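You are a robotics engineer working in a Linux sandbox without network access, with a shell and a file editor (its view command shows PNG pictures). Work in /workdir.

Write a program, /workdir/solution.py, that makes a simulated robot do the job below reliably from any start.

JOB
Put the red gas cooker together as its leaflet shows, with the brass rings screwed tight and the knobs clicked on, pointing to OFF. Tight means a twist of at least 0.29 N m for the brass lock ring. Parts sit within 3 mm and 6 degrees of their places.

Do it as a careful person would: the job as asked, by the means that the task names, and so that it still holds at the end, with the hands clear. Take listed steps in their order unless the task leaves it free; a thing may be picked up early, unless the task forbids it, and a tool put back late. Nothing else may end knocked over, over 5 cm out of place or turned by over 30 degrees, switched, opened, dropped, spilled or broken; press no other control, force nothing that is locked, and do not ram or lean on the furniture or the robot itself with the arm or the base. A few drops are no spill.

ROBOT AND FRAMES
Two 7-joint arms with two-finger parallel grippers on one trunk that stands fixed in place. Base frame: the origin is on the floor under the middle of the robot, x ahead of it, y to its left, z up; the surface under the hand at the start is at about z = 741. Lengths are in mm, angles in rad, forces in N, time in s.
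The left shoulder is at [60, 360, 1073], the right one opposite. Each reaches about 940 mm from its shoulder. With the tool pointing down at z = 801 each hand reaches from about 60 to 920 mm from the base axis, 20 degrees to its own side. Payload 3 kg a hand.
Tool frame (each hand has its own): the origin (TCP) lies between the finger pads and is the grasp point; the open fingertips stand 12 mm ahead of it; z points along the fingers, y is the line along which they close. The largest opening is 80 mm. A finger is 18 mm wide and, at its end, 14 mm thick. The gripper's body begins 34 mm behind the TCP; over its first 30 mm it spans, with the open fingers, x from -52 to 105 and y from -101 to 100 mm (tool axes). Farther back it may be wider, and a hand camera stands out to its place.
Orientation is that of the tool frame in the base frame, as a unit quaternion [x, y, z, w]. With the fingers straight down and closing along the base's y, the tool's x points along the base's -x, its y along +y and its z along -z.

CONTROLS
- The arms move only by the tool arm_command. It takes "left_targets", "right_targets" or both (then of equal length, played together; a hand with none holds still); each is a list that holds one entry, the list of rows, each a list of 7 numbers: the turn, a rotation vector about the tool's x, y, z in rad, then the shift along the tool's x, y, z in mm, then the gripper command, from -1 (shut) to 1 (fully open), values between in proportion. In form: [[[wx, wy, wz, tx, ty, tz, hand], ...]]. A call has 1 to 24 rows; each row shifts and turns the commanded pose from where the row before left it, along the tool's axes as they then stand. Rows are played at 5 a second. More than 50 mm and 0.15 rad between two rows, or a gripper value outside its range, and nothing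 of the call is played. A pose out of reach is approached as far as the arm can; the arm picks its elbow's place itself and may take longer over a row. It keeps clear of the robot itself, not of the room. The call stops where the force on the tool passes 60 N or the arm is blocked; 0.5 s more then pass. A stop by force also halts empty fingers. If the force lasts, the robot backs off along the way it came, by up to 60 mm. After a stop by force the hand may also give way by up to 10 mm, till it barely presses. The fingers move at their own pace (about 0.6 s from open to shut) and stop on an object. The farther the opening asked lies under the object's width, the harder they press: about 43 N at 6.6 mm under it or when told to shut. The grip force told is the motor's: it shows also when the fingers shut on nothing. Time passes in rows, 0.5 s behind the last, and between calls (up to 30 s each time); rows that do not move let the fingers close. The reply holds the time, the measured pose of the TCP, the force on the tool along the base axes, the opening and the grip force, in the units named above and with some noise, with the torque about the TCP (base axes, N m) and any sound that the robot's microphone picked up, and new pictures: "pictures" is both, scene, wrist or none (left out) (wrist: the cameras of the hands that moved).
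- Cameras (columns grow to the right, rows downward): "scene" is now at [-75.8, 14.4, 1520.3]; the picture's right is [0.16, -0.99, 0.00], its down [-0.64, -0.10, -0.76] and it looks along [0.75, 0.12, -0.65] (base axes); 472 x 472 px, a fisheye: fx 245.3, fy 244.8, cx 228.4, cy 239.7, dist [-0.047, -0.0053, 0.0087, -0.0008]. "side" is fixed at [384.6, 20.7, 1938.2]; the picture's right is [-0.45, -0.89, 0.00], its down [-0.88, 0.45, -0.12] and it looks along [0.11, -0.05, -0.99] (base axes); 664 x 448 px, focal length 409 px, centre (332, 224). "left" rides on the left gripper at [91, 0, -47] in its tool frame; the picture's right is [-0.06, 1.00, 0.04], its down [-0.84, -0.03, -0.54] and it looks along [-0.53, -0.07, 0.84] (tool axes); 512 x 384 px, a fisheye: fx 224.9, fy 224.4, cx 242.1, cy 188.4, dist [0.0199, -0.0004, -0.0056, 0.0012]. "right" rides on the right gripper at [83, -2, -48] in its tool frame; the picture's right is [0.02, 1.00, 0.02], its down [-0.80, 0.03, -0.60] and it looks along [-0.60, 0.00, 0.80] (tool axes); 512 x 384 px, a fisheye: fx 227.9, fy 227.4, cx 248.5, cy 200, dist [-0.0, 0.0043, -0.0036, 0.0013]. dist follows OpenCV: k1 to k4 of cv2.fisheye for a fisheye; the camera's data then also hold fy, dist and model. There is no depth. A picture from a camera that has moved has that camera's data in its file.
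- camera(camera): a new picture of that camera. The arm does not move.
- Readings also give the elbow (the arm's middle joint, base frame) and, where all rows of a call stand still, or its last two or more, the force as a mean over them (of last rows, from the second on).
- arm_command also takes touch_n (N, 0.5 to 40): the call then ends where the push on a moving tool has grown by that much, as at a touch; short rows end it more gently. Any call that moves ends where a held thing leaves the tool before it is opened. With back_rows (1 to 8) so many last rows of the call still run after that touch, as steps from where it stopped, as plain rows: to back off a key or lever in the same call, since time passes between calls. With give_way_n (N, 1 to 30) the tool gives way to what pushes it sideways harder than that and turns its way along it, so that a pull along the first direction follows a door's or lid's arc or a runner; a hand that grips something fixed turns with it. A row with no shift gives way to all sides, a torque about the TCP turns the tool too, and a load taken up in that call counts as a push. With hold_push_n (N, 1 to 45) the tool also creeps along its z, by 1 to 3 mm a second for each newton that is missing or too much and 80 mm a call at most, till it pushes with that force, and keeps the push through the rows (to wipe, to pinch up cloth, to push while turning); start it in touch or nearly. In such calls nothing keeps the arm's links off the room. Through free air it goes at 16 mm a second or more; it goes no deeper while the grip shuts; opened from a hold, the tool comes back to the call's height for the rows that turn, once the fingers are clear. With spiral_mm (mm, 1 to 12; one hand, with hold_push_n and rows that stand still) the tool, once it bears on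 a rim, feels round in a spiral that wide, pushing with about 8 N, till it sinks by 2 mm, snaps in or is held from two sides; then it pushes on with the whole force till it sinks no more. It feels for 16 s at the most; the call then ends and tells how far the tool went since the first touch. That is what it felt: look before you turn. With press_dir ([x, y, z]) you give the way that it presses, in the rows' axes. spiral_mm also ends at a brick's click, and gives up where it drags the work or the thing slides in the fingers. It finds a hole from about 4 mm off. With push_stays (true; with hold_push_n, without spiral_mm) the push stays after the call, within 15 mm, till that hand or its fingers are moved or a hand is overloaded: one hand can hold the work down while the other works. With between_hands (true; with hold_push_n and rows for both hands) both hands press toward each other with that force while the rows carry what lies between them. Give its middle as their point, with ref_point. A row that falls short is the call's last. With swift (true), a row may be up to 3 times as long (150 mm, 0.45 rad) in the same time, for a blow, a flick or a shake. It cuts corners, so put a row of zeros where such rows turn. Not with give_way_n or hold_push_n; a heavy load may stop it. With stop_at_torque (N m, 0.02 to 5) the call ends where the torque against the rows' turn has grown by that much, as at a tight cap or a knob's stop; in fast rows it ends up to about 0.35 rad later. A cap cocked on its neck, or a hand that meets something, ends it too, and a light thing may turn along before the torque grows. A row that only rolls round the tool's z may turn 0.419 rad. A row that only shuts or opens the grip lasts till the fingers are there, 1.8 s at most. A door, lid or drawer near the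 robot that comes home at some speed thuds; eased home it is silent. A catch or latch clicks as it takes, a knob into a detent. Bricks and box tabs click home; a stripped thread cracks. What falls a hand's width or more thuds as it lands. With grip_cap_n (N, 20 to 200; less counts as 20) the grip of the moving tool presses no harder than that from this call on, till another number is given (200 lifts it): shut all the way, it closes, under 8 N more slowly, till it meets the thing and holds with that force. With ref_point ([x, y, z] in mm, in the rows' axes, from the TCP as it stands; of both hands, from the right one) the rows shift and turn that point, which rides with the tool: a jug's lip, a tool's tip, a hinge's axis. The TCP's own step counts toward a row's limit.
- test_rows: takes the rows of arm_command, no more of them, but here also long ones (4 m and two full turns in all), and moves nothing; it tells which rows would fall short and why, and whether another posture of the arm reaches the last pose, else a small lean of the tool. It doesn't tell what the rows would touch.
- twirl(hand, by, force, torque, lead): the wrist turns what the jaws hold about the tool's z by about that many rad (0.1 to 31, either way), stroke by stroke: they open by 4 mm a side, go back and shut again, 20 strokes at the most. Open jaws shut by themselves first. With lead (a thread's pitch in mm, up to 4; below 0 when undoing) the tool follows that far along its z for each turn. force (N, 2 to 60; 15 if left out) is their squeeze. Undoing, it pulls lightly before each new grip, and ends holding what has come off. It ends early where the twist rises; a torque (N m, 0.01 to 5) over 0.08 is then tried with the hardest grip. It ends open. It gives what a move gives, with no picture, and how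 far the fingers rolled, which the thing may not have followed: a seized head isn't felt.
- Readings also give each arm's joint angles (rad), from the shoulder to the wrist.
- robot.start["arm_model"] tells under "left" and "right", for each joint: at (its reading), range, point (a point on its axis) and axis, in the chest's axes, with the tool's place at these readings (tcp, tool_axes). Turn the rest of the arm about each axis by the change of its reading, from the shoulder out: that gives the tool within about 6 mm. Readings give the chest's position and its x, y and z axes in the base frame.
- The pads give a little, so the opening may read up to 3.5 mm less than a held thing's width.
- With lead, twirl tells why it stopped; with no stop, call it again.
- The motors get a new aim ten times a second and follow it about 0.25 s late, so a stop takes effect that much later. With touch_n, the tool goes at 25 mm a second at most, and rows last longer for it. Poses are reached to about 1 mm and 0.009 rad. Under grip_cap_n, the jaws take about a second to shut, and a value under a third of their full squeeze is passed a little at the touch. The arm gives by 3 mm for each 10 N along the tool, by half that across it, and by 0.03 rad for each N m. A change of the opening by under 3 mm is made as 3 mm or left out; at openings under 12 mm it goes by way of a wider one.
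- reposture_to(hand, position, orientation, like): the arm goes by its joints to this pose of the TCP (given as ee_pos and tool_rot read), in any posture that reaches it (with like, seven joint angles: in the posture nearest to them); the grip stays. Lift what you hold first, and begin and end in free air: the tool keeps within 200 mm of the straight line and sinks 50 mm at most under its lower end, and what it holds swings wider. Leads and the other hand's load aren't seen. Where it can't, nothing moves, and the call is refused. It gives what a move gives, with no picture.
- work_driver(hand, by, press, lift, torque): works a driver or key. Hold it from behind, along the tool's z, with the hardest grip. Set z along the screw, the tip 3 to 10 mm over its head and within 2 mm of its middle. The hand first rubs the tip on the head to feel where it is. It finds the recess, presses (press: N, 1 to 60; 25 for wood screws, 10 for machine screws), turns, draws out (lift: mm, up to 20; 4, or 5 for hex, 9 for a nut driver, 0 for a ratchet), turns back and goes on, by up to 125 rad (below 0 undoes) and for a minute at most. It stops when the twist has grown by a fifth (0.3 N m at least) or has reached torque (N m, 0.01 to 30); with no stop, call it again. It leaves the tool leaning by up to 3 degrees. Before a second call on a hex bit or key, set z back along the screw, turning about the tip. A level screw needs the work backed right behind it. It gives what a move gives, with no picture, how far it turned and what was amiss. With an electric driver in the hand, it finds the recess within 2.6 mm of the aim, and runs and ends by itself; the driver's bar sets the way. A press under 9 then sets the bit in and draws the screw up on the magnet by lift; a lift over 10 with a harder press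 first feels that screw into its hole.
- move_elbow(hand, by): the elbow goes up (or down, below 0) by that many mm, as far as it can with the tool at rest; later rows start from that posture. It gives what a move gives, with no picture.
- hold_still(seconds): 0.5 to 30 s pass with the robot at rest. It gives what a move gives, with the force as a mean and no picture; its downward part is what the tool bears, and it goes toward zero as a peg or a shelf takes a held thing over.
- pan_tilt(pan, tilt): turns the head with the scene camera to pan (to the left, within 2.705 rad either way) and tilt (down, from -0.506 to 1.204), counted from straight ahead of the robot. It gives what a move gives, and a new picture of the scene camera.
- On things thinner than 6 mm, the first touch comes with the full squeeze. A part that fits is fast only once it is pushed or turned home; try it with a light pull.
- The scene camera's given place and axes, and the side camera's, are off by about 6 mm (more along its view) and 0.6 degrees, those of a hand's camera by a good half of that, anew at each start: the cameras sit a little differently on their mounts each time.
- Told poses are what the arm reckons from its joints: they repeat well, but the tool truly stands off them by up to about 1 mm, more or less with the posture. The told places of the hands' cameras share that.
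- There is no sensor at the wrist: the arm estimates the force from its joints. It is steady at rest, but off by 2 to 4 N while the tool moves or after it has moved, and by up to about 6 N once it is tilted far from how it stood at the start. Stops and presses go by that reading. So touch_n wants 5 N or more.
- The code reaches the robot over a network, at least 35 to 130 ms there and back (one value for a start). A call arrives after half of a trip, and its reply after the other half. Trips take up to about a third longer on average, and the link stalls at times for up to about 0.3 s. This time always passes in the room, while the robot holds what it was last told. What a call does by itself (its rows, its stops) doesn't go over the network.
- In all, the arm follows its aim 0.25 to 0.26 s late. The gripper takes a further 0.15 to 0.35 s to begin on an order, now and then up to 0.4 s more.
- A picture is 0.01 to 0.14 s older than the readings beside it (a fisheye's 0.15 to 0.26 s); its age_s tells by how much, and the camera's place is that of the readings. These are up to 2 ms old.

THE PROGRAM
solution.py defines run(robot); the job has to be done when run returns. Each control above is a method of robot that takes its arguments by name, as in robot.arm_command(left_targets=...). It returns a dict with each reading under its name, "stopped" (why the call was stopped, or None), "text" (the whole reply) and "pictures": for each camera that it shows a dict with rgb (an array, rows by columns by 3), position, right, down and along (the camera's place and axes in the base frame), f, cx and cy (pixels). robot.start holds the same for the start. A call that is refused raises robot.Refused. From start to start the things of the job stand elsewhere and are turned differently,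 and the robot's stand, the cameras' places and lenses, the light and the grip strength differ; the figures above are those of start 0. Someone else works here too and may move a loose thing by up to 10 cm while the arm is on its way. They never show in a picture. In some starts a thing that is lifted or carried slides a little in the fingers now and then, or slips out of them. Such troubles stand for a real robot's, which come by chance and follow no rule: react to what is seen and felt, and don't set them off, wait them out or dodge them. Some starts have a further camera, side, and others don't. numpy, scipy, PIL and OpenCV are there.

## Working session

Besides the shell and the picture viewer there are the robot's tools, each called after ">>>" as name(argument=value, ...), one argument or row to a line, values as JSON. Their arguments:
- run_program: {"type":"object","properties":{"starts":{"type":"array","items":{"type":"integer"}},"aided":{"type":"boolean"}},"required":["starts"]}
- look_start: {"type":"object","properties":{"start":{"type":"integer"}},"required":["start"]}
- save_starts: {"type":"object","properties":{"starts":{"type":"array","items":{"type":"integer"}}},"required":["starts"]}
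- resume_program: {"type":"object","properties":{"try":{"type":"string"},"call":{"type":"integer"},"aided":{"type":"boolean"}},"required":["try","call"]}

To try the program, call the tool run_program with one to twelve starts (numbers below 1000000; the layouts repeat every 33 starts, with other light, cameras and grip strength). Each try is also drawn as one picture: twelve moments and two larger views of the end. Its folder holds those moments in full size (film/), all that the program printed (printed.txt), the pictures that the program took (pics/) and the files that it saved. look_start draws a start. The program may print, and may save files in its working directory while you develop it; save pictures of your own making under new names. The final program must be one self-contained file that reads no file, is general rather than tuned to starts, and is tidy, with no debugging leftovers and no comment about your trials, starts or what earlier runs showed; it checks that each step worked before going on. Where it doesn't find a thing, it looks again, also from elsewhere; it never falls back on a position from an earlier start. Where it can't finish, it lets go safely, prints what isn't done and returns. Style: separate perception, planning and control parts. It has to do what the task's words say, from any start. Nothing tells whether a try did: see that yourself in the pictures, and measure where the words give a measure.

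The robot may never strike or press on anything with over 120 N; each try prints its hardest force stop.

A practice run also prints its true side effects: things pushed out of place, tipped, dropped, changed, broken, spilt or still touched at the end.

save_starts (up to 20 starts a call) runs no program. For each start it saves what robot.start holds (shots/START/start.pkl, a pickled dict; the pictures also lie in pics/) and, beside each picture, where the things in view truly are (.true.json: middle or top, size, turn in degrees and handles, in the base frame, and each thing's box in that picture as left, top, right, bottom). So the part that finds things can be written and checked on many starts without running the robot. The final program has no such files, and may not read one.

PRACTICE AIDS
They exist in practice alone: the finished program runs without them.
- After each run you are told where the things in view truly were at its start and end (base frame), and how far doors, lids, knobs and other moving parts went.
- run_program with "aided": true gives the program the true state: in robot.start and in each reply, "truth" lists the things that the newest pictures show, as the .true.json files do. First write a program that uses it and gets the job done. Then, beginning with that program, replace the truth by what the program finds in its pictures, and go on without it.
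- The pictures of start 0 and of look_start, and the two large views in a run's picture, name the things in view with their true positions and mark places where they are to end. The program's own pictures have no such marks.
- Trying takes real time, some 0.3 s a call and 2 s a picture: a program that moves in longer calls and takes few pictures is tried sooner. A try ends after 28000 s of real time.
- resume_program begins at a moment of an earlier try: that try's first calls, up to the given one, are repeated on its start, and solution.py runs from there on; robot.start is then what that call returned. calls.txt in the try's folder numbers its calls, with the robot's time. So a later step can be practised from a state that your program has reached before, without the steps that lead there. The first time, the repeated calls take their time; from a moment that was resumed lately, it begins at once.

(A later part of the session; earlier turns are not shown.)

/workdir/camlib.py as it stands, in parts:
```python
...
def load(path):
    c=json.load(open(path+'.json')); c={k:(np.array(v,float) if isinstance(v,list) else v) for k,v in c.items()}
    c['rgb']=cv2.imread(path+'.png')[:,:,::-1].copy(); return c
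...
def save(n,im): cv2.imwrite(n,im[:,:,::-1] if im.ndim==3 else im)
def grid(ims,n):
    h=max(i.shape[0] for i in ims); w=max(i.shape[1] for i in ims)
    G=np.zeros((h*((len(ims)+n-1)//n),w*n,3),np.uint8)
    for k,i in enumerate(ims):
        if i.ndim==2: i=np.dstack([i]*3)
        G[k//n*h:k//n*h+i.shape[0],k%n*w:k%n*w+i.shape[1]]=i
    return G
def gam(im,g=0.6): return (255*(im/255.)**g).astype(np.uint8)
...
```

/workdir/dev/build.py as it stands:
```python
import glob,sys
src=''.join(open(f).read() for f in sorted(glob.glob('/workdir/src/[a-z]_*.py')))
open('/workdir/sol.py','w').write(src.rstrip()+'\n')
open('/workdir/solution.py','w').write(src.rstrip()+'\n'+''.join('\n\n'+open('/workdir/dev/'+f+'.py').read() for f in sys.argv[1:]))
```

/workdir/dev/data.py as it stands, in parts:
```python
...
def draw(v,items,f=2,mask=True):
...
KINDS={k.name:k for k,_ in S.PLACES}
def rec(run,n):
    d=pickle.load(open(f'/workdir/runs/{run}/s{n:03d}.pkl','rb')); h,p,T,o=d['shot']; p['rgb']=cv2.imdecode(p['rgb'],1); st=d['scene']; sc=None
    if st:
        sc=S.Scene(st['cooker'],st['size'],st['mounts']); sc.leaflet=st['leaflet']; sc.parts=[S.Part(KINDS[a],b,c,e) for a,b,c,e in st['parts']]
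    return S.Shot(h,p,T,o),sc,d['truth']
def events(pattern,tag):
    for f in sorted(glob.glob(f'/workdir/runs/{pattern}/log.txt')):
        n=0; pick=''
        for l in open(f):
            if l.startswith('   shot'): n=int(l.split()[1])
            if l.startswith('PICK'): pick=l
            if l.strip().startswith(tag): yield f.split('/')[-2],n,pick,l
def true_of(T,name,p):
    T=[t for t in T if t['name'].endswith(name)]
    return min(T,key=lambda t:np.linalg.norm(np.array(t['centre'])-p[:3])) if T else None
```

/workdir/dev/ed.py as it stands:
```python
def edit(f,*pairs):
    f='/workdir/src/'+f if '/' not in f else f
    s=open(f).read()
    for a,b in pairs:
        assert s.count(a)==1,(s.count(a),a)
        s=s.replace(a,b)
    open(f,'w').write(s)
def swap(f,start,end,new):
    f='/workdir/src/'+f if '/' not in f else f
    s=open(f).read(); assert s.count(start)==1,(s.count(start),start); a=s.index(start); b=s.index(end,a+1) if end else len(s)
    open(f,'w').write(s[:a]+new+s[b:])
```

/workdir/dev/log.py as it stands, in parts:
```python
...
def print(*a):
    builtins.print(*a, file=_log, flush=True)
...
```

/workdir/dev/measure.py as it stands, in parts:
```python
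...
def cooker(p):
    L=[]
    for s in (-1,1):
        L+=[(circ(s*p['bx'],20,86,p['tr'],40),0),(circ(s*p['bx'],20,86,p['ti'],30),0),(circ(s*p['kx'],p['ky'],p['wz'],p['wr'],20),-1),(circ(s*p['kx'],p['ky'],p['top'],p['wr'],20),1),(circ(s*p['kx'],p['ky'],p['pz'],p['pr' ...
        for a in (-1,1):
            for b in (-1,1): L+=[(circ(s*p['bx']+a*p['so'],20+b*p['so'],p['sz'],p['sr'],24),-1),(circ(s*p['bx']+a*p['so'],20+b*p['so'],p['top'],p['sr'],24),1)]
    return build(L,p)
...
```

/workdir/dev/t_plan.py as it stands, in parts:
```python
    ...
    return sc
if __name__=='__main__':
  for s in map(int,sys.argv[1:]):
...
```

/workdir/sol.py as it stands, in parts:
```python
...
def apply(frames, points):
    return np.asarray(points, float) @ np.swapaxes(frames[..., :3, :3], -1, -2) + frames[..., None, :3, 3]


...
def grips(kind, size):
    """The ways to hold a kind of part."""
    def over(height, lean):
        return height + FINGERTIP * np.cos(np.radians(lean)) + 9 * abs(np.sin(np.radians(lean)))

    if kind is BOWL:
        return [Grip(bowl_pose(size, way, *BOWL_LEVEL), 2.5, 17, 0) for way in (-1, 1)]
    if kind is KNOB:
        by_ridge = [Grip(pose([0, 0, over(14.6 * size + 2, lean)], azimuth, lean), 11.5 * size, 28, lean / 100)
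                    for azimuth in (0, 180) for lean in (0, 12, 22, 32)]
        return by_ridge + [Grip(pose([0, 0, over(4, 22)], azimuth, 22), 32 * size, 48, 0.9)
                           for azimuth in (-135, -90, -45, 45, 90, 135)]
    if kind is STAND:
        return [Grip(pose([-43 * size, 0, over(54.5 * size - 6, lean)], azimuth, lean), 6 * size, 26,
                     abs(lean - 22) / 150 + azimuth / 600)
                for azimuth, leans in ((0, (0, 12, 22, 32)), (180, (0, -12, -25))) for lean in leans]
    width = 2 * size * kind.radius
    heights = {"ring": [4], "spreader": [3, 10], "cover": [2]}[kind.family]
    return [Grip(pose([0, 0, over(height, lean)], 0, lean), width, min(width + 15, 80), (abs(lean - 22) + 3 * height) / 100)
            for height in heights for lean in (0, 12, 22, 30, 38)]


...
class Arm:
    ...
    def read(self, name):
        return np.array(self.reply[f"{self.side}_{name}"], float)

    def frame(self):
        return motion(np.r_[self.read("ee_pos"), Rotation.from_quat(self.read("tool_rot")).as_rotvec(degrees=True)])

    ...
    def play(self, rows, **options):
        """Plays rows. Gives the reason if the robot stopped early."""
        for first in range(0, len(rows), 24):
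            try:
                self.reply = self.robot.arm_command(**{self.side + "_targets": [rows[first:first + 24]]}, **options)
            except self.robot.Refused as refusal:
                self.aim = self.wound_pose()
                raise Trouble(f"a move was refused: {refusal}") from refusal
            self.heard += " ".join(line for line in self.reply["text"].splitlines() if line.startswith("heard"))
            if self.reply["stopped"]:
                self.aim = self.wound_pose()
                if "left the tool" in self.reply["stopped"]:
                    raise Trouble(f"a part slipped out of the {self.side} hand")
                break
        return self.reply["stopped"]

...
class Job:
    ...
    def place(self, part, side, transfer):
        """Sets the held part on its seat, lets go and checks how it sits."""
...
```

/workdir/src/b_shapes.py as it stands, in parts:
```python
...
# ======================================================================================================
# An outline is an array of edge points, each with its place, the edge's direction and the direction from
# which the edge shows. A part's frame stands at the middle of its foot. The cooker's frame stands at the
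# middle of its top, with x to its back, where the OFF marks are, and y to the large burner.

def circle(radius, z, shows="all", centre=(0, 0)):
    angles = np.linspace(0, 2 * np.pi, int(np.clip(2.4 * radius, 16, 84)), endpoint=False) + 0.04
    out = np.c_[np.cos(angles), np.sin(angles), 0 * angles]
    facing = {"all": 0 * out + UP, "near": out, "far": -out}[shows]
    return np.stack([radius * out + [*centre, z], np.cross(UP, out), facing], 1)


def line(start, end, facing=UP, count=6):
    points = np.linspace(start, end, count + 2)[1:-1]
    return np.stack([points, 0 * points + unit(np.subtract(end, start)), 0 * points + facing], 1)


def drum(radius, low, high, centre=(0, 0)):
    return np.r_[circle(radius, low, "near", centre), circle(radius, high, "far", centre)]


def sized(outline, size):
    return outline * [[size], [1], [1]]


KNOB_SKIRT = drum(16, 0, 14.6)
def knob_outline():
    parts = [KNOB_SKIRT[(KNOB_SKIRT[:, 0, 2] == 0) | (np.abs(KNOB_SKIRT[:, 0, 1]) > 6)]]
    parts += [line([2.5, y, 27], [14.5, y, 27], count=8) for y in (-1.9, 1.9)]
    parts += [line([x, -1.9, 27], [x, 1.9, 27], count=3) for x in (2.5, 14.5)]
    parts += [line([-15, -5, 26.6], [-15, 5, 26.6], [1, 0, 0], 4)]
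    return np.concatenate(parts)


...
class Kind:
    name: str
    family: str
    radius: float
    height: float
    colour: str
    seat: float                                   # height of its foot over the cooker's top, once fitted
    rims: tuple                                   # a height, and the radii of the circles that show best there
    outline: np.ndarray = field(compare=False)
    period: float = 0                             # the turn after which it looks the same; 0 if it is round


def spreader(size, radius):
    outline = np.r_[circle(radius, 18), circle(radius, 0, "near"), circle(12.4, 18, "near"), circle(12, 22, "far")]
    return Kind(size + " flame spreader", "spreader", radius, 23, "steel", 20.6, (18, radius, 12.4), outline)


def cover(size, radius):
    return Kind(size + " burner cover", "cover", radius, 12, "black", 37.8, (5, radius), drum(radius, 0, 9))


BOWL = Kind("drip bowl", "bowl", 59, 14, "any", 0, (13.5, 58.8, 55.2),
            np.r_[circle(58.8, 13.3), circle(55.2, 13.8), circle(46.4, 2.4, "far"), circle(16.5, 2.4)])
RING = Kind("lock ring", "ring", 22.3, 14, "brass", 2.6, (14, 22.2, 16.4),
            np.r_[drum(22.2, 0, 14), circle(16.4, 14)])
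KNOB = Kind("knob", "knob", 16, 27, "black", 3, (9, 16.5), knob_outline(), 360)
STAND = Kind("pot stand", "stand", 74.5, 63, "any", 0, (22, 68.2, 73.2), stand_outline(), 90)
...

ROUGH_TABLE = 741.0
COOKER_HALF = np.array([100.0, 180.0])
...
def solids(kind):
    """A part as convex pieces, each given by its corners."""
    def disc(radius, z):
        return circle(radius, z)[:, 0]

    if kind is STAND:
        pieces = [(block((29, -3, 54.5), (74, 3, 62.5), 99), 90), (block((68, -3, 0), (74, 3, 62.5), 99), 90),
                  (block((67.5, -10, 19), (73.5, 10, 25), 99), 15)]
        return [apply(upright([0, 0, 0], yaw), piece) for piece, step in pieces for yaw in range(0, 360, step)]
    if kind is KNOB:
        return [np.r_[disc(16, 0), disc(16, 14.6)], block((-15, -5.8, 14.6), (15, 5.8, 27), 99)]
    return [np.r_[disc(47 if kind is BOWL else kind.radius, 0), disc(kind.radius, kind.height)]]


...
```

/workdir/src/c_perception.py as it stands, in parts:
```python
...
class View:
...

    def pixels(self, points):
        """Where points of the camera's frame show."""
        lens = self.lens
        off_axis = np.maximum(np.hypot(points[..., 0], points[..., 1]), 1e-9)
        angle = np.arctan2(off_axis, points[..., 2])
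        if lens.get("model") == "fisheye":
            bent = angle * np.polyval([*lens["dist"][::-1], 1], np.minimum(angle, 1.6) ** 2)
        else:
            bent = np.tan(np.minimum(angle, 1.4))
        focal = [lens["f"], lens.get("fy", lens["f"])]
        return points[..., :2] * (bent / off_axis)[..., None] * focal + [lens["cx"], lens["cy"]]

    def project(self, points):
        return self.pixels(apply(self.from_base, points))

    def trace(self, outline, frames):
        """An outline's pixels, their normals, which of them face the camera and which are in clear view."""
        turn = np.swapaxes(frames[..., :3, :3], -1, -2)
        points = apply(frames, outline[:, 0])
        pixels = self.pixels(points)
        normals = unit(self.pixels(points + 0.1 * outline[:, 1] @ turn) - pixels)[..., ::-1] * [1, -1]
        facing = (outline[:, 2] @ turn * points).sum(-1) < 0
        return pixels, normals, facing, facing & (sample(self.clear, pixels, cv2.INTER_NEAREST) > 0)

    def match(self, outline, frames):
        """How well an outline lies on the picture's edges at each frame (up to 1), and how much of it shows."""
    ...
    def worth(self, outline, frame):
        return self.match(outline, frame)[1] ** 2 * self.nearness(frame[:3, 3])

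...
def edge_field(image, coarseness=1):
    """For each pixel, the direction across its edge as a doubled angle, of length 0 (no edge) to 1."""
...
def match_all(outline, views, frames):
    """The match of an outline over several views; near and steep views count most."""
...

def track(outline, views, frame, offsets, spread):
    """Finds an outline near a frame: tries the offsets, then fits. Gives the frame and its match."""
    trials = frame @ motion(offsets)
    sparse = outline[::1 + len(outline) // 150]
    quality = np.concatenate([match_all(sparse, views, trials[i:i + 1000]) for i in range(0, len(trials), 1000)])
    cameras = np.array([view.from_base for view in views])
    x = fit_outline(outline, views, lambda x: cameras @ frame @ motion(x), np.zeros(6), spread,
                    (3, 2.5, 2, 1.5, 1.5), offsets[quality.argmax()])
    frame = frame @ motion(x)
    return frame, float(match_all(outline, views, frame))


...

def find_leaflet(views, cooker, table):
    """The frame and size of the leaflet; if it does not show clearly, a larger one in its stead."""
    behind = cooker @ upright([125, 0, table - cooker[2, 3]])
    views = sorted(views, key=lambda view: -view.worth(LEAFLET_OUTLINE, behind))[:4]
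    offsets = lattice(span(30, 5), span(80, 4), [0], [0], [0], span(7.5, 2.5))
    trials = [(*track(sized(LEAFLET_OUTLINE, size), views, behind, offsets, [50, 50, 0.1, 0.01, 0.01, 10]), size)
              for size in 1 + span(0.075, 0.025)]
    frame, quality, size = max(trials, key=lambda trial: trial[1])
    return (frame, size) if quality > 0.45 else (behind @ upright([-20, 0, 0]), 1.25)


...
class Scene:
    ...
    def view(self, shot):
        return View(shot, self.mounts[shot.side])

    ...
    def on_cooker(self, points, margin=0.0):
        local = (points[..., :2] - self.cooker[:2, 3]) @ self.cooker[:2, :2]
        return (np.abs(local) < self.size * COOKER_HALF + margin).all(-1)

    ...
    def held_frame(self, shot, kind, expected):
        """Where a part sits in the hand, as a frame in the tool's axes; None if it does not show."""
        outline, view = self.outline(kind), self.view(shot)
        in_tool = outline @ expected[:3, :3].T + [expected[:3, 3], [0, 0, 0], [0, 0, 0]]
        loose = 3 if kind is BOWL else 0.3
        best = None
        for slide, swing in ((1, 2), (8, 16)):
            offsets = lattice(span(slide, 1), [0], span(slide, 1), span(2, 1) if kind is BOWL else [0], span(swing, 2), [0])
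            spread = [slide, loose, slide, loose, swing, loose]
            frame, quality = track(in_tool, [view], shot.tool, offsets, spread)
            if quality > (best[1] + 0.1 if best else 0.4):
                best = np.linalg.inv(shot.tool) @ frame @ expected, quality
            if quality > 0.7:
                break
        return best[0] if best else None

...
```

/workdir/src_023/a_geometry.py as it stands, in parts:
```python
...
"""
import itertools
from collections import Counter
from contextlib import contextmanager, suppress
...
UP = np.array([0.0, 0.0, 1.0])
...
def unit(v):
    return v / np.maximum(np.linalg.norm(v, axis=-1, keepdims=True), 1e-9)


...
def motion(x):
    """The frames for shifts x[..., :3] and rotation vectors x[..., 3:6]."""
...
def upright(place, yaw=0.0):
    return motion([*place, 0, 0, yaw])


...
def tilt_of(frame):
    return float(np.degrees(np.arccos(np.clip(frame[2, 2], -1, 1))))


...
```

```bash
cd /workdir && cat > dev/dropset.py <<'E'
from data import *
import re
def drops(pattern):
    """yields run, kind name, drop pose, survey shot numbers, truth of the dropped part"""
    for f in sorted(glob.glob(f'/workdir/runs/{pattern}/log.txt')):
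        L=open(f).read().splitlines(); run=f.split('/')[-2]; n=0
        for i,l in enumerate(L):
            if l.startswith('   shot'): n=int(l.split()[1])
            if l.startswith('PICK'): name=' '.join(l[5:l.index('[')].split()[:-1])
            m=re.match(r'\s+[\d.]+ (\w) to \[([^]]*)\] e \[([^]]*)\]',l)
            if m: at=np.array(m.group(2).split(),float)+np.array(m.group(3).split(),float)
            if l.startswith('DROP') or l.startswith('TROUBLE') and ('slipped' in l or 'left the tool' in l):
                ns=[]
                for x in L[i+1:]:
                    if x.startswith('   shot'): ns.append(int(x.split()[1]))
                    if x.startswith('PICK'): ns=[]
                    if 'STOCK' in x and len(ns)>=8: break
                else: continue
                ns=ns[-8:]; T={}
                for k in ns:
                    sh,sc,t=rec(run,k); T.update({tuple(u['centre']):u for u in t if u['name'].endswith(name)})
                others=[p.frame[:3,3]+[0,0,p.kind.height/2] for p in sc.parts if p.kind.name==name]
                T=sorted(T.values(),key=lambda t:-min([np.linalg.norm(t['centre']-o) for o in others]+[1e3]))
                yield run,name,at,ns,T[0] if T else None,sc,l.startswith('DROP')
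if __name__=='__main__':
    D=list(drops(sys.argv[1])); pickle.dump([(a,b,c,d,e) for a,b,c,d,e,_,_ in D],open('/tmp/drops.pkl','wb'))
    for j,(run,name,at,ns,t,sc,inj) in sorted(enumerate(D),key=lambda e:e[1][1].split()[-1]):
        loc=S.apply(np.linalg.inv(sc.cooker),[t['centre'],at[:3]])
        print(j,run[-2:],name.split()[-1][:5],'' if inj else 'SLIP','h%.0f'%(at[2]-sc.table),'x%.0f'%loc[1,0],'d%.0f'%np.linalg.norm(t['centre'][:2]-at[:2]),'at %.0f,%.0f'%tuple(loc[0,:2]),'z%.0f'%(t['centre'][2]-sc.table-t['size'][2]/2),'T%d'%t['tilt'],end=' | ')
E
cd dev && python dropset.py '02[34]_*'
```

```text
5 46 bowl  h162 x-57 d74 at -60,110 z58 T5 | 11 47 bowl  h162 x-42 d62 at 20,-94 z57 T0 | 12 47 bowl  h168 x-147 d247 at 20,-94 z58 T0 | 19 48 bowl  h171 x-198 d56 at -184,-316 z-0 T0 | 20 48 bowl  h171 x-80 d144 at -132,-210 z34 T45 | 21 48 bowl SLIP h70 x-255 d24 at -232,280 z-0 T0 | 29 49 bowl  h170 x-115 d128 at -139,-330 z-1 T0 | 30 49 bowl SLIP h68 x-187 d25 at -175,-312 z-1 T0 | 31 49 bowl  h170 x-48 d71 at 8,16 z62 T5 | 39 50 bowl  h161 x-41 d62 at 21,-91 z58 T0 | 40 50 bowl  h161 x-43 d123 at 9,18 z63 T7 | 54 53 bowl  h161 x-47 d70 at -17,-5 z61 T8 | 55 53 bowl  h161 x-169 d85 at -221,285 z1 T0 | 68 55 bowl  h161 x-88 d53 at -58,-230 z-1 T0 | 69 55 bowl  h161 x-64 d64 at -37,-197 z31 T46 | 8 46 cover  h159 x-53 d137 at -174,-62 z-1 T180 | 9 46 cover  h158 x-106 d71 at -176,-111 z-1 T180 | 10 46 cover SLIP h16 x-176 d4 at -179,-109 z-1 T180 | 15 47 cover  h169 x-60 d41 at -86,-48 z64 T13 | 16 47 cover  h173 x-2 d77 at -44,-11 z58 T0 | 36 49 cover SLIP h17 x-166 d3 at -165,37 z-1 T0 | 37 49 cover  h165 x-86 d75 at -156,35 z-1 T0 | 38 49 cover  h178 x20 d97 at -74,119 z58 T0 | 58 53 cover  h161 x-74 d62 at -134,-60 z1 T0 | 59 53 cover  h167 x20 d44 at -23,-88 z69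 T27 | 66 54 cover  h151 x-32 d22 at -38,282 z-1 T0 | 67 54 cover SLIP h46 x-39 d6 at -44,278 z-1 T0 | Traceback (most recent call last):
  File "/workdir/dev/dropset.py", line 28, in <module>
    loc=S.apply(np.linalg.inv(sc.cooker),[t['centre'],at[:3]])
                                          ~^^^^^^^^^^
TypeError: 'NoneType' object is not subscriptable
```

```bash
cd /workdir/dev && sed -i 's/^        loc=S.apply/        if t is None: print(j,run[-2:],name,"UNSEEN",end=" | "); continue\n        loc=S.apply/' dropset.py && python dropset.py '02[34]_*' | cut -c1300-
```

```text
ge burner cover UNSEEN | 75 55 cover  h156 x-127 d55 at -167,-75 z-1 T180 | 0 35 knob SLIP h166 x-145 d59 at -204,-146 z3 T90 | 4 51 knob SLIP h173 x-111 d154 at -253,106 z-1 T129 | 17 47 knob  h170 x-70 d46 at -59,287 z-0 T0 | 18 47 knob  h168 x-68 d132 at -41,279 z-1 T129 | 25 48 knob  h159 x-79 d407 at -348,262 z-1 T129 | 26 48 knob  h179 x-92 d51 at -96,314 z-1 T0 | 44 50 knob  h174 x-156 d87 at -204,-182 z-1 T129 | 45 50 knob UNSEEN | 60 53 knob  h166 x-63 d70 at -61,206 z1 T0 | 1 37 ring SLIP h47 x-259 d3 at -261,100 z-1 T0 | 13 47 ring  h162 x20 d88 at -49,39 z64 T6 | 22 48 ring  h165 x22 d113 at 132,124 z-0 T180 | 23 48 ring  h153 x-185 d404 at 132,125 z0 T180 | 32 49 ring  h154 x-82 d136 at -150,-271 z16 T90 | 33 49 ring  h156 x-132 d51 at -178,-169 z-1 T0 | 41 50 ring SLIP h17 x-202 d2 at -202,-42 z-1 T0 | 49 52 ring  h147 x-90 d41 at -119,90 z0 T180 | 50 52 ring SLIP h18 x-119 d1 at -118,89 z0 T180 | 51 52 ring  h152 x-8 d217 at -221,126 z0 T0 | 56 53 ring  h142 x-228 d62 at -289,-38 z0 T0 | 57 53 ring  h154 x-8 d57 at -64,-75 z55 T0 | 61 54 ring  h155 x-132 d56 at -181,-41 z-1 T0 | 62 54 ring  h165 x22 d43 at -19,-85 z70 T20 | 70 55 ring  h149 x-51 d40 at -91,82 z54 T0 | 71 55 ring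  h154 x-6 d77 at -75,-38 z54 T0 | 3 51 sprea SLIP h47 x-196 d256 at 21,95 z81 T0 | 6 46 sprea  h161 x4 d51 at -11,-1 z53 T0 | 7 46 sprea  h139 x-140 d36 at -131,-283 z-1 T0 | 14 47 sprea  h158 x-150 d40 at -190,94 z0 T0 | 24 48 sprea  h166 x21 d79 at -58,100 z60 T0 | 34 49 sprea  h147 x-207 d55 at -259,31 z0 T0 | 35 49 sprea  h160 x-252 d65 at -312,-59 z0 T0 | 42 50 sprea  h151 x-98 d29 at -126,-29 z0 T0 | 43 50 sprea  h158 x-141 d84 at -223,43 z0 T0 | 52 52 sprea  h155 x20 d41 at -14,-63 z64 T26 | 53 52 sprea  h158 x-31 d235 at -262,18 z-1 T180 | 63 54 sprea  h164 x22 d27 at -2,83 z79 T41 | 64 54 sprea SLIP h46 x-222 d87 at -146,64 z-1 T180 | 65 54 sprea  h156 x-105 d81 at -186,15 z-1 T0 | 72 55 sprea  h154 x-94 d58 at -151,104 z-0 T0 | 73 55 sprea  h162 x20 d14 at 32,79 z72 T45 | 2 40 stand SLIP h92 x-17 d40 at 17,292 z-1 T0 | 27 48 stand  h215 x2 d107 at 43,-324 z-0 T0 | 28 48 stand  h216 x8 d111 at 63,-328 z-0 T0 | 46 50 pot stand UNSEEN | 47 50 pot stand UNSEEN | 48 50 pot stand UNSEEN | 
```

```bash
cd /workdir && for s in 46 49 50 52; do echo == $s; grep -B4 -A3 "TROUBLE a part slipped" runs/024_start$s/log.txt | grep -v -i "^trouble" | sed -E 's/ q\[[^]]*\]//; s/ e \[[^]]*\]//; s/ Tz [^ ]*//' | cut -c1-110 | head -15; done
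```

```text
== 46
   1060.4 r to [569.5 -134.4 778.7 -20.0 22.0 0.0] F [1.2 0.4 0.3] w 56.6/56   
   1062.3 r to [569.5 -134.4 762.9 -20.0 22.0 0.0] F [0.1 -0.5 2.1] w 56.6/56 {'touch_n': 8}  
   1063.7 r to [569.5 -134.4 762.9 -20.0 22.0 0.0] F [0.1 -0.5 2.2] w 39.5/0 {'grip_cap_n': 26}  
   1064.5 r to [569.5 -134.4 762.9 -20.0 22.0 0.0] F [0.2 -0.6 2.1] w 39.5/0 {'grip_cap_n': 200}  
   1066.9 r to [569.4 -135.0 792.1 -19.6 21.7 -0.1] F [1.1 -0.1 -0.2] w 0.0/0  
   1068.1 r to [569.4 -135.0 792.1 -19.6 21.7 -0.1] F [1.0 -0.2 -0.2] w 12.2/12 {'grip_cap_n': 200}  
== 49
   146.9 r to [569.1 -336.7 765.0 -130.0 -0.0 26.0] F [-0.2 -1.0 -0.9] w 4.4/0   
   148.8 r to [567.7 -335.5 782.8 -130.0 -0.0 36.0] F [0.8 -0.6 -2.1] w 3.2/0   
   150.1 r to [567.7 -335.5 782.8 -130.0 -0.0 36.0] F [0.4 -1.2 -1.5] w 3.2/0 {'grip_cap_n': 200}  
   151.4 r to [567.7 -335.5 812.8 -130.0 -0.0 36.0] F [1.0 -1.8 -2.5] w 3.2/0   
   153.3 r to [567.4 -335.7 893.2 -130.4 -0.5 36.0] F [0.3 -2.0 -0.1] w 0.0/0  
   154.5 r to [567.4 -335.7 893.2 -130.4 -0.5 36.0] F [0.5 -1.9 -0.2] w 12.0/12 {'grip_cap_n': 200}  
--
   734.2 l to [585.7 -12.8 778.2 0.0 22.0 -0.0] F [0.2 1.4 5.6] w 76.0/76   
   735.7 l to [585.7 -12.8 761.4 0.0 22.0 -0.0] F [0.3 -0.3 4.5] w 76.0/76 {'touch_n': 8}  
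   737.9 l to [585.7 -12.8 761.4 0.0 22.0 -0.0] F [0.4 -0.5 4.4] w 60.4/0 {'grip_cap_n': 26}  
   739.1 l to [585.7 -12.8 761.4 0.0 22.0 -0.0] F [0.3 -0.1 4.4] w 60.0/0 {'grip_cap_n': 200}  
   741.9 l to [585.0 -12.8 792.1 -0.1 21.7 0.0] F [0.6 1.3 3.0] w 0.0/0  
   743.1 l to [585.0 -12.8 792.1 -0.1 21.7 0.0] F [0.6 1.3 3.0] w 12.0/12 {'grip_cap_n': 200}  
== 50
   377.2 r to [554.8 -162.4 780.3 -40.0 12.0 0.0] F [-1.8 -1.1 0.7] w 61.1/61   
   378.9 r to [554.8 -162.4 762.8 -40.0 12.0 0.0] F [0.0 -1.4 0.7] w 61.1/61 {'touch_n': 8}  
   380.7 r to [554.8 -162.4 762.8 -40.0 12.0 0.0] F [0.0 -1.2 0.5] w 45.1/0 {'grip_cap_n': 26}  
   382.0 r to [554.8 -162.4 762.8 -40.0 12.0 0.0] F [0.0 -1.1 0.6] w 44.8/0 {'grip_cap_n': 200}  
   384.2 r to [554.8 -162.5 793.3 -40.1 11.9 -0.1] F [-0.6 -1.1 1.4] w 0.0/0  
   385.1 r to [554.8 -162.5 793.3 -40.1 11.9 -0.1] F [-0.4 -1.1 1.4] w 12.2/12 {'grip_cap_n': 200}  
--
   1397.3 l to [825.4 164.3 830.8 207.2 -25.0 -0.0] F [-1.6 2.2 0.5] w 25.9/26   
   1399.3 l to [825.4 164.3 810.1 207.2 -25.0 -0.0] F [-1.1 1.1 1.5] w 25.9/26 {'touch_n': 8}  
   1401.8 l to [825.4 164.3 810.1 207.2 -25.0 -0.0] F [-1.1 0.8 1.3] w 5.8/0 {'grip_cap_n': 26}  
   1403.0 l to [825.4 164.3 810.1 207.2 -25.0 -0.0] F [-1.1 1.0 1.3] w 5.4/0 {'grip_cap_n': 200}  
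   1405.4 l to [825.4 163.6 839.8 207.2 -25.4 -0.0] F [-1.9 2.5 -2.2] w 0.0/0  
   1406.6 l to [825.4 163.6 839.8 207.2 -25.4 -0.0] F [-1.8 2.2 -2.2] w 12.2/12 {'grip_cap_n': 200}  
--
   1450.1 l to [804.6 150.9 808.9 209.9 -12.0 -0.0] F [-1.0 2.6 1.3] w 25.9/26 {'touch_n': 8}  
== 52
   221.6 l to [681.1 208.9 768.4 10.0 22.0 -0.0] F [0.0 0.6 1.5] w 58.0/58   
   223.2 l to [681.1 208.9 752.8 10.0 22.0 -0.0] F [-1.0 1.9 2.1] w 58.0/58 {'touch_n': 8}  
   225.0 l to [681.1 208.9 752.8 10.0 22.0 -0.0] F [-1.0 1.9 2.0] w 42.5/0 {'grip_cap_n': 26}  
   226.3 l to [681.1 208.9 752.8 10.0 22.0 -0.0] F [-0.1 1.0 2.3] w 42.2/0 {'grip_cap_n': 200}  
   228.4 l to [680.5 208.4 781.8 9.9 21.9 0.2] F [-1.0 1.3 1.9] w 0.0/0  
   229.7 l to [680.5 208.4 781.8 9.9 21.9 0.2] F [-1.0 1.4 1.9] w 12.1/12 {'grip_cap_n': 200}  
```

```bash
cd /workdir && c() { sed -E 's/ q\[[^]]*\]//; s/ Tz [^ ]*//' | grep -v "^Trouble" | cut -c1-${1:-150}; }; grep -m1 -B6 "TROUBLE the fingers met" runs/024_start49/log.txt | c; grep -m1 -B3 "does not show in" runs/024_start48/log.txt | c;  grep -m1 -B3 "does not show in" runs/024_start53/log.txt | c; grep -m1 -B4 "TROUBLE the fingers missed" runs/024_start55/log.txt | c; grep -m1 -B4 "fell short" runs/024_start55/log.txt | cut -c1-200; grep -m1 -B3 "fell short" runs/024_start50/log.txt | cut -c1-200
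python - <<'E'
import sys; sys.path.insert(0,'dev')
from data import *
ims=[]; seen=set()
for run,n,pick,l in events('024_*','PART'):
    if 'tilt 180' in l and 'ring' not in l and (run,l[:22]) not in seen:
        seen.add((run,l[:22])); sh,sc,T=rec(run,n); v=sc.view(sh); name=' '.join(l.split()[1:4]); t=true_of(T,name,sh.tool[:3,3]); print(run,n,l[:50])
        u=v.project([t['centre']])[0].astype(int); im=cv2.copyMakeBorder(gam(v.lens['rgb'],.6),80,80,80,80,0)[u[1]+5:u[1]+155,u[0]+5:u[0]+155]
        ims.append(cv2.resize(im,None,fx=2,fy=2,interpolation=2))
save('/tmp/b.png',grid(ims,5))
E
```

```text
PICK knob left [592.7 98.4 774.4 78.2 0.0 0.0] [672.5 -0.2 836.4 180.2 0.0 0.0] 0.85 t 957.7
   962.1 l to [592.7 98.4 829.4 78.2 0.0 0.0] e [-0.8 -0.6 0.8 -0.2 -0.2 -0.0] F [0.9 0.7 2.3] w 50.0/50  
   shot 126
  PART knob True [0.73, 0.89] [-0.1 0.3 -0.2 0.0 0.0 1.7] -100.1 TRUE d[0.0 -0.5 -0.5] yaw 260.0 tilt 0
   964.1 l to [593.0 98.5 793.9 79.9 0.0 -0.0] e [0.3 -0.1 -0.3 -0.2 -0.2 0.1] F [1.9 1.0 2.8] w 28.0/28   
   966.2 l to [593.0 98.5 774.1 79.9 0.0 -0.0] e [0.7 -0.4 6.2 0.2 0.4 -0.8] F [0.4 -0.2 3.1] w 28.0/28 {'touch_n': 8}  stopped in row 6 (left hand): 
TROUBLE the fingers met something over the knob
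   213.8 l to [455.2 267.9 814.3 230.0 -0.0 -36.0] e [0.1 -0.0 -0.2 0.3 -0.0 -0.0] F [-0.5 0.7 -1.2] w 0.0/0   
   219.2 l to [727.0 -22.9 905.3 93.6 0.0 -40.0] e [0.2 -0.6 -0.6 0.1 -0.0 0.0] F [-0.6 -0.2 0.4] w 0.0/0   
   shot 34
TROUBLE the drip bowl does not show in the hand
   293.4 l to [612.3 300.5 812.2 250.0 -0.0 -36.0] e [0.4 0.1 0.6 0.2 -0.3 -0.3] F [0.6 -0.2 2.3] w 0.0/0   
   300.1 l to [735.2 -48.3 896.3 79.1 0.0 -40.0] e [0.4 0.1 -0.5 0.1 -0.1 0.3] F [0.9 0.2 0.2] w 0.0/0   
   shot 46
TROUBLE the drip bowl does not show in the hand
  PART lock ring True [0.85] [0.2 -0.0 -0.1 0.0 -0.0 -0.0] -0.0 TRUE d[0.6 -0.0 0.2] yaw 263.0 tilt 0
   245.9 l to [565.4 210.0 776.2 150.0 22.0 -0.0] e [-0.6 0.6 0.2 -0.1 0.0 -0.2] F [0.9 -2.2 -0.2] w 58.1/58   
   247.4 l to [565.4 210.0 760.6 150.0 22.0 -0.0] e [0.8 -0.2 0.2 0.1 -0.1 0.1] F [0.2 -2.3 0.1] w 58.1/58 {'touch_n': 8}  
   250.4 l to [565.4 210.0 760.6 150.0 22.0 -0.0] e [0.8 -0.3 0.2 0.1 -0.1 0.1] F [0.2 -2.3 0.1] w 0.0/0 {'grip_cap_n': 26}  
TROUBLE the fingers missed the lock ring
  COOKER True [0.91] [-0.5 0.2 0.1 0.0 0.0 0.0]
  OFFSET [2.6 0.3 0.0]
   655.0 l to [825.8 165.6 859.0 -6.0 23.1 0.0] e [0.6 0.5 5.3 0.2 0.3 0.1] F [0.6 2.1 11.9] Tz -0.08 w 54.0/0   
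   656.3 l to [825.8 165.6 859.0 -6.0 23.1 0.0] e [0.8 0.4 5.2 -0.1 0.1 0.1] F [-1.0 4.4 18.7] Tz -0.11 w 54.0/0   
TROUBLE the left arm fell short of a pose
   543.0 r to [769.7 -239.2 826.6 -185.2 -0.1 0.8] e [0.3 2.7 -0.8 0.2 0.8 2.7] F [-2.0 1.4 2.7] Tz 0.07 w 55.0/56 {'grip_cap_n': 200}  
   547.6 r to [768.8 -238.1 822.7 -35.3 0.0 -0.0] e [0.9 1.3 5.3 -0.5 0.3 0.6] F [-9.3 -11.5 33.7] Tz -0.02 w 54.7/56  q[-0.4 1.0 0.8 1.4 -0.8 1.0 -2.0] 
   548.5 r to [768.8 -238.1 822.7 -35.3 0.0 -0.0] e [0.7 0.6 5.0 0.0 0.5 1.0] F [-8.8 -11.6 41.4] Tz -0.08 w 54.7/56  q[-0.4 1.0 0.8 1.4 -0.8 1.0 -2.0] 
TROUBLE the right arm fell short of a pose
024_start46 78   PART large burner cover True [0.91] [-0.5 2.4 0.
024_start46 82   PART small burner cover True [0.97] [-1.0 -0.2 0
024_start52 78   PART large flame spreader True [0.57] [-2.0 -0.7
024_start54 64   PART small flame spreader True [0.5] [-5.5 -2.0 
024_start55 96   PART large burner cover True [0.91] [-0.1 1.1 0.
```

View /tmp/b.png

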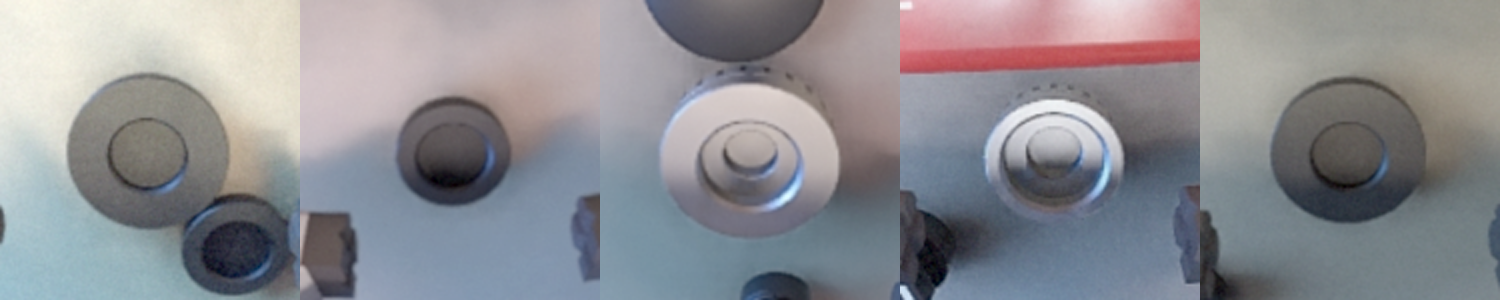

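```bash
cd /workdir && python - <<'E'
import sys; sys.path.insert(0,'dev')
from ed import *
edit('b_shapes.py',
('''# An outline is an array of edge points, each with its place, the edge's direction and the direction from
# which the edge shows. A part's frame stands at the middle of its foot. The cooker's frame stands at the
# middle of its top, with x to its back, where the OFF marks are, and y to the large burner.''',
'''# An outline is an array of edge points, each with its place, the edge's direction and two directions that
# both have to face the camera for the edge to show. A part's frame stands at the middle of its foot. The
# cooker's frame stands at the middle of its top, with x toward the OFF marks and y toward the large burner.'''),
('np.cross(UP, out), facing], 1)','np.cross(UP, out), facing, facing], 1)'),
('''    return np.stack([points, 0 * points + unit(np.subtract(end, start)), 0 * points + facing], 1)
''','''    return np.stack(np.broadcast_arrays(points, unit(np.subtract(end, start)), facing, facing), 1)
'''),
('''    return outline * [[size], [1], [1]]
''','''    return outline * [[size], [1], [1], [1]]


def moved(outline, frame):
    return outline @ frame[:3, :3].T + np.outer([1, 0, 0, 0], frame[:3, 3])


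def seen_from(direction, outline):
    return np.concatenate([outline[:, :3], 0 * outline[:, 3:] + direction], 1)


def skyline(start, end, face, other_face, count):
    """The edge between two faces, which shows where just one of them does."""
    return np.concatenate([seen_from(-sign * np.array(other_face), line(start, end, sign * np.array(face), count))
                           for sign in (-1, 1)])
'''),
('''    period: float = 0                             # the turn after which it looks the same; 0 if it is round
''','''    period: float = 0                             # the turn after which it looks the same; 0 if it is round
    barrel: float = 0                             # the height of its round side, if the fingers can span that
    hollow: float = 0                             # the radius of the recess in its underside
'''),
('''(18, radius, 12.4), outline)''','''(18, radius, 12.4), outline,
                barrel=18, hollow=16.5)'''),
('''(5, radius), drum(radius, 0, 9))''','''(5, radius), drum(radius, 0, 9),
                barrel=9, hollow=14)'''),
('circle(16.4, 14)])','circle(16.4, 14)], barrel=14, hollow=16.4)'),
('knob_outline(), 360)','knob_outline(), 360, barrel=14.6, hollow=5)'),
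('''ROUGH_TABLE = 741.0''','''
def flipped(kind, size=1.0):
    """The move that turns a part over while its round side stays in place."""
    return motion([0, 0, size * kind.barrel, 180, 0, 0])


def all_round(kind):
    """The outline of a part that may lie any way up."""
    if not kind.barrel:
        return kind.outline
    under = seen_from(UP, np.r_[drum(kind.radius, 0, kind.barrel), circle(kind.hollow, kind.barrel)])
    parts = [seen_from(UP, KNOB_SKIRT if kind is KNOB else kind.outline), moved(under, flipped(kind))]
    for sign in (-1, 1) if kind is KNOB else ():
        parts += [skyline([-15, 5.8 * sign, 27], [15, 5.8 * sign, 27], UP, [0, sign, 0], 11),
                  skyline([15 * sign, -5.8, 27], [15 * sign, 5.8, 27], UP, [sign, 0, 0], 4)]
        parts += [skyline([15 * sign, y, 18], [15 * sign, y, 27], [0, y, 0], [sign, 0, 0], 3) for y in (-5.8, 5.8)]
    return np.concatenate(parts)


ROUGH_TABLE = 741.0'''),
('''    return [np.r_[disc(47 if kind is BOWL else kind.radius, 0), disc(kind.radius, kind.height)]]
''','''    if kind is BOWL:
        return [np.r_[disc(47, 0), disc(kind.radius, kind.height)]]
    return [np.r_[disc(kind.radius, 0), disc(kind.radius, kind.barrel), disc(12, kind.height)]]


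def corners(kind, size):
    return size * np.concatenate(solids(kind))
'''))
edit('c_perception.py',
('''        facing = (outline[:, 2] @ turn * points).sum(-1) < 0
''','''        facing = np.all([np.einsum("...i,...i", outline[:, i] @ turn, points) < 0 for i in (2, 3)], 0)
'''),
('''        outline, view = self.outline(kind), self.view(shot)
        in_tool = outline @ expected[:3, :3].T + [expected[:3, 3], [0, 0, 0], [0, 0, 0]]
''','''        in_tool, view = moved(self.outline(kind), expected), self.view(shot)
'''),
('''def find_leaflet(''','''def search_any_way_up(views, kind, size, spot):
    """Finds a part that lies any way up near a spot, on the ground there or on something. Gives frame and match."""
    random = np.random.default_rng(0)
    foot = upright([0, 0, -size * kind.height / 2])
    outline = moved(sized(all_round(kind), size), foot)
    count = 6000 if kind.barrel else 24000
    steepest = 180 if kind.barrel else 60
    angles = random.uniform(0, 1, (count, 3)) ** [1, 1.5, 1] * [360, steepest, 360]
    frames = motion(np.c_[np.zeros((count, 3)), Rotation.from_euler("ZYZ", angles, True).as_rotvec(degrees=True)])
    lowest = apply(frames @ foot, corners(kind, size)[::3])[..., 2].min(1)
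    frames[:, :3, 3] = spot + np.c_[random.normal(0, 0.3 * kind.radius, (count, 2)),
                                    random.uniform(-25, 25, count).clip(0) - lowest]
    coarse = [view.blurred(1 + kind.radius / 40) for view in views]
    for stage, jitter in ((coarse, 4), (coarse, 3), (coarse, 2), (views, 1.2), (views, 0)):
        best = frames[np.argsort(-match_many(outline, stage, frames))[:80]]
        jitter *= np.r_[1, 1, 1.5, [90 / kind.radius] * 3]
        frames = np.r_[best, np.repeat(best, 15, 0) @ motion(random.normal(0, 1, (1200, 6)) * jitter)]
    frame, quality = track(outline, views, frames[0], np.zeros((1, 6)), [5, 5, 5, 15, 15, 15])
    return frame @ foot, quality


def find_leaflet('''),
('''def track(outline, views''','''def match_many(outline, views, frames):
    sparse = outline[::1 + len(outline) // 150]
    return np.concatenate([match_all(sparse, views, frames[i:i + 500]) for i in range(0, len(frames), 500)])


def track(outline, views'''),
('''    trials = frame @ motion(offsets)
    sparse = outline[::1 + len(outline) // 150]
    quality = np.concatenate([match_all(sparse, views, trials[i:i + 1000]) for i in range(0, len(trials), 1000)])
''','''    quality = match_many(outline, views, frame @ motion(offsets))
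'''),
('''    def pixels(self, points):''','''    def blurred(self, width):
        """The view with wider edges, and without the fine ones."""
        view = copy.copy(self)
        view.edges = edge_field(cv2.GaussianBlur(self.image, (0, 0), width), 1.5)
        return view

    def pixels(self, points):'''))
edit('a_geometry.py',('import itertools\n','import copy\nimport itertools\n'))
E
python dev/build.py log; cd dev; cat > t_fall.py <<'E'
from data import *
D=pickle.load(open('/tmp/drops.pkl','rb')); rng=np.random.default_rng(1)
for j,(run,name,at,ns,t) in list(enumerate(D))[int(sys.argv[1])::2]:
    if t is None or j in (3,12,23,10,50): continue
    sc=rec(run,ns[-1])[1]; c=np.array(t['centre'])
    if t['tilt']==0 and c[2]-t['size'][2]/2<sc.table+3: continue
    V=sorted([sc.view(rec(run,n)[0]) for n in ns],key=lambda v:-v.worth(S.RING.outline,S.upright(c)))[:3]; k=KINDS[name]; t0=time.time()
    spot=np.r_[c[:2]+rng.normal(0,.25*k.radius,2),sc.cooker[2,3] if sc.on_cooker(c) else sc.table]
    F,q=S.search_any_way_up(V,k,sc.size,spot)
    e=S.apply(F,[[0,0,sc.size*k.height/2]])[0]-c
    print(j,name.split()[-1][:5],'T%d>%.0f'%(t['tilt'],S.tilt_of(F)),'q%.2f e%.0f'%(q,np.linalg.norm(e)),'%.0fs'%(time.time()-t0),end=' | ',flush=True)
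E
(python t_fall.py 0 > /tmp/o0 2>&1 & python t_fall.py 1 >/tmp/o1 2>&1; wait); cat /tmp/o0 /tmp/o1
```

```text
0 knob T90>5 q0.70 e3 1s | 4 knob T129>22 q0.71 e6 1s | 6 sprea T0>2 q0.88 e1 1s | 8 cover T180>1 q0.97 e2 1s | 16 cover T0>4 q0.77 e1 1s | 18 knob T129>13 q0.67 e9 1s | 20 bowl T45>45 q0.77 e2 2s | 22 ring T180>45 q0.53 e43 1s | 24 sprea T0>1 q0.91 e1 1s | 32 ring T90>90 q0.73 e1 1s | 38 cover T0>2 q0.94 e1 1s | 40 bowl T7>7 q0.83 e3 2s | 44 knob T129>29 q0.72 e8 1s | 52 sprea T26>159 q0.47 e5 1s | 54 bowl T8>7 q0.90 e1 2s | 62 ring T20>23 q0.65 e2 1s | 64 sprea T180>177 q0.78 e6 1s | 70 ring T0>0 q0.85 e1 1s | 5 bowl T5>5 q0.91 e1 2s | 9 cover T180>4 q0.82 e2 1s | 11 bowl T0>1 q0.86 e1 2s | 13 ring T6>6 q0.91 e0 1s | 15 cover T13>13 q0.88 e0 1s | 25 knob T129>29 q0.72 e7 1s | 31 bowl T5>5 q0.89 e3 2s | 39 bowl T0>0 q0.87 e1 2s | 49 ring T180>1 q0.93 e1 1s | 53 sprea T180>1 q0.73 e4 1s | 57 ring T0>1 q0.86 e1 1s | 59 cover T27>29 q0.53 e1 1s | 63 sprea T41>43 q0.66 e1 1s | 69 bowl T46>46 q0.75 e2 2s | 71 ring T0>2 q0.84 e2 1s | 73 sprea T45>132 q0.63 e42 1s | 75 cover T180>2 q0.93 e3 1s | 
```

```bash
cd /workdir && python - <<'E'
import sys; sys.path.insert(0,'dev')
from ed import *
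edit('c_perception.py',
('def search_any_way_up(views, kind, size, spot):','def search_any_way_up(views, kind, size, spot, tilts):'),
('''    count = 6000 if kind.barrel else 24000
    steepest = 180 if kind.barrel else 60
    angles = random.uniform(0, 1, (count, 3)) ** [1, 1.5, 1] * [360, steepest, 360]
''','''    count = 5000 if kind.barrel else 24000
    angles = random.uniform([0, tilts[0], 0], [360, tilts[1], 360], (count, 3))
'''))
E
python dev/build.py log; cd dev; cat > t_fall.py <<'E'
from data import *
D=pickle.load(open('/tmp/drops.pkl','rb')); rng=np.random.default_rng(1); ims=[]
for j in [0,4,18,44,25,22,52,73,59,53,64,9,8,62,63,16,24][int(sys.argv[1])::2]:
    run,name,at,ns,t=D[j]
    sc=rec(run,ns[-1])[1]; c=np.array(t['centre'])
    V=sorted([sc.view(rec(run,n)[0]) for n in ns],key=lambda v:-v.worth(S.RING.outline,S.upright(c)))[:3]; k=KINDS[name]; t0=time.time()
    spot=np.r_[c[:2]+rng.normal(0,.25*k.radius,2),sc.cooker[2,3] if sc.on_cooker(c) else sc.table]
    print('\n',j,name.split()[-1][:5],'T%d'%t['tilt'],end=': '); o=S.sized(S.all_round(k),sc.size)
    for tl in ((0,60),(60,120),(120,180)):
        F,q=S.search_any_way_up(V,k,sc.size,spot,tl)
        e=S.apply(F,[[0,0,sc.size*k.height/2]])[0]-c; n=np.mean([v.trace(o,v.from_base@F)[2].sum() for v in V])
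        print('T%.0f q%.2f n%.0f ev%.0f e%.0f'%(S.tilt_of(F),q,n,(q-.35)*n,np.linalg.norm(e)),end=' | ',flush=True)
        if tl[0]<=t['tilt']<=tl[1] and j in (0,4,18,22,52,73,59,53):
            for v in V:
                u=(4*v.project([c])[0]).astype(int); ims.append(cv2.copyMakeBorder(draw(v,[(o,F)],4),120,120,120,120,0)[u[1]:u[1]+240,u[0]:u[0]+240])
save('/tmp/f%s.png'%sys.argv[1],grid(ims,3))
E
(python t_fall.py 0 > /tmp/o0 2>&1 & python t_fall.py 1 >/tmp/o1 2>&1; wait); cat /tmp/o0 /tmp/o1; python -c "
from data import *
save('/tmp/a.png',grid([cv2.imread('/tmp/f%d.png'%i)[...,::-1] for i in (0,1)],2))"
```

```text
 0 knob T90: T6 q0.70 n59 ev20 e3 | T65 q0.67 n59 ev19 e6 | T170 q0.60 n75 ev19 e6 | 
 18 knob T129: T14 q0.67 n60 ev19 e9 | T38 q0.67 n60 ev20 e9 | T64 q0.70 n59 ev21 e6 | 
 25 knob T129: T23 q0.75 n60 ev24 e9 | T23 q0.75 n60 ev24 e9 | T128 q0.66 n74 ev23 e2 | 
 52 sprea T26: T26 q0.49 n103 ev15 e3 | T115 q0.44 n68 ev6 e22 | T153 q0.50 n90 ev14 e7 | 
 59 cover T27: T29 q0.53 n51 ev9 e1 | T24 q0.41 n51 ev3 e7 | T160 q0.39 n84 ev4 e4 | 
 64 sprea T180: T1 q0.76 n102 ev42 e5 | T172 q0.77 n90 ev38 e10 | T170 q0.78 n90 ev39 e5 | 
 8 cover T180: T1 q0.97 n69 ev43 e2 | T71 q0.72 n79 ev30 e36 | T179 q0.83 n102 ev49 e2 | 
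 63 sprea T41: T43 q0.67 n126 ev40 e1 | T42 q0.66 n127 ev40 e1 | T138 q0.57 n107 ev23 e6 | 
 24 sprea T0: T1 q0.91 n122 ev69 e1 | T16 q0.81 n121 ev55 e5 | T175 q0.67 n107 ev34 e6 | 
 4 knob T129: T22 q0.71 n60 ev22 e6 | T22 q0.71 n60 ev22 e6 | T129 q0.68 n74 ev24 e2 | 
 44 knob T129: T27 q0.71 n62 ev22 e5 | T28 q0.70 n60 ev21 e6 | T146 q0.61 n75 ev19 e5 | 
 22 ring T180: T45 q0.53 n78 ev14 e43 | T133 q0.57 n92 ev20 e29 | T134 q0.52 n78 ev13 e47 | 
 73 sprea T45: T48 q0.57 n119 ev27 e22 | T31 q0.38 n125 ev4 e16 | T168 q0.40 n107 ev5 e17 | 
 53 sprea T180: T1 q0.73 n128 ev48 e4 | T1 q0.73 n128 ev49 e4 | T177 q0.75 n107 ev42 e1 | 
 9 cover T180: T4 q0.81 n51 ev24 e2 | T4 q0.82 n51 ev24 e2 | T178 q0.74 n84 ev32 e2 | 
 62 ring T20: T23 q0.65 n92 ev28 e2 | T23 q0.65 n92 ev28 e2 | T157 q0.65 n92 ev28 e2 | 
 16 cover T0: T4 q0.77 n51 ev21 e1 | T4 q0.77 n51 ev21 e1 | T153 q0.66 n84 ev26 e4 | 
```

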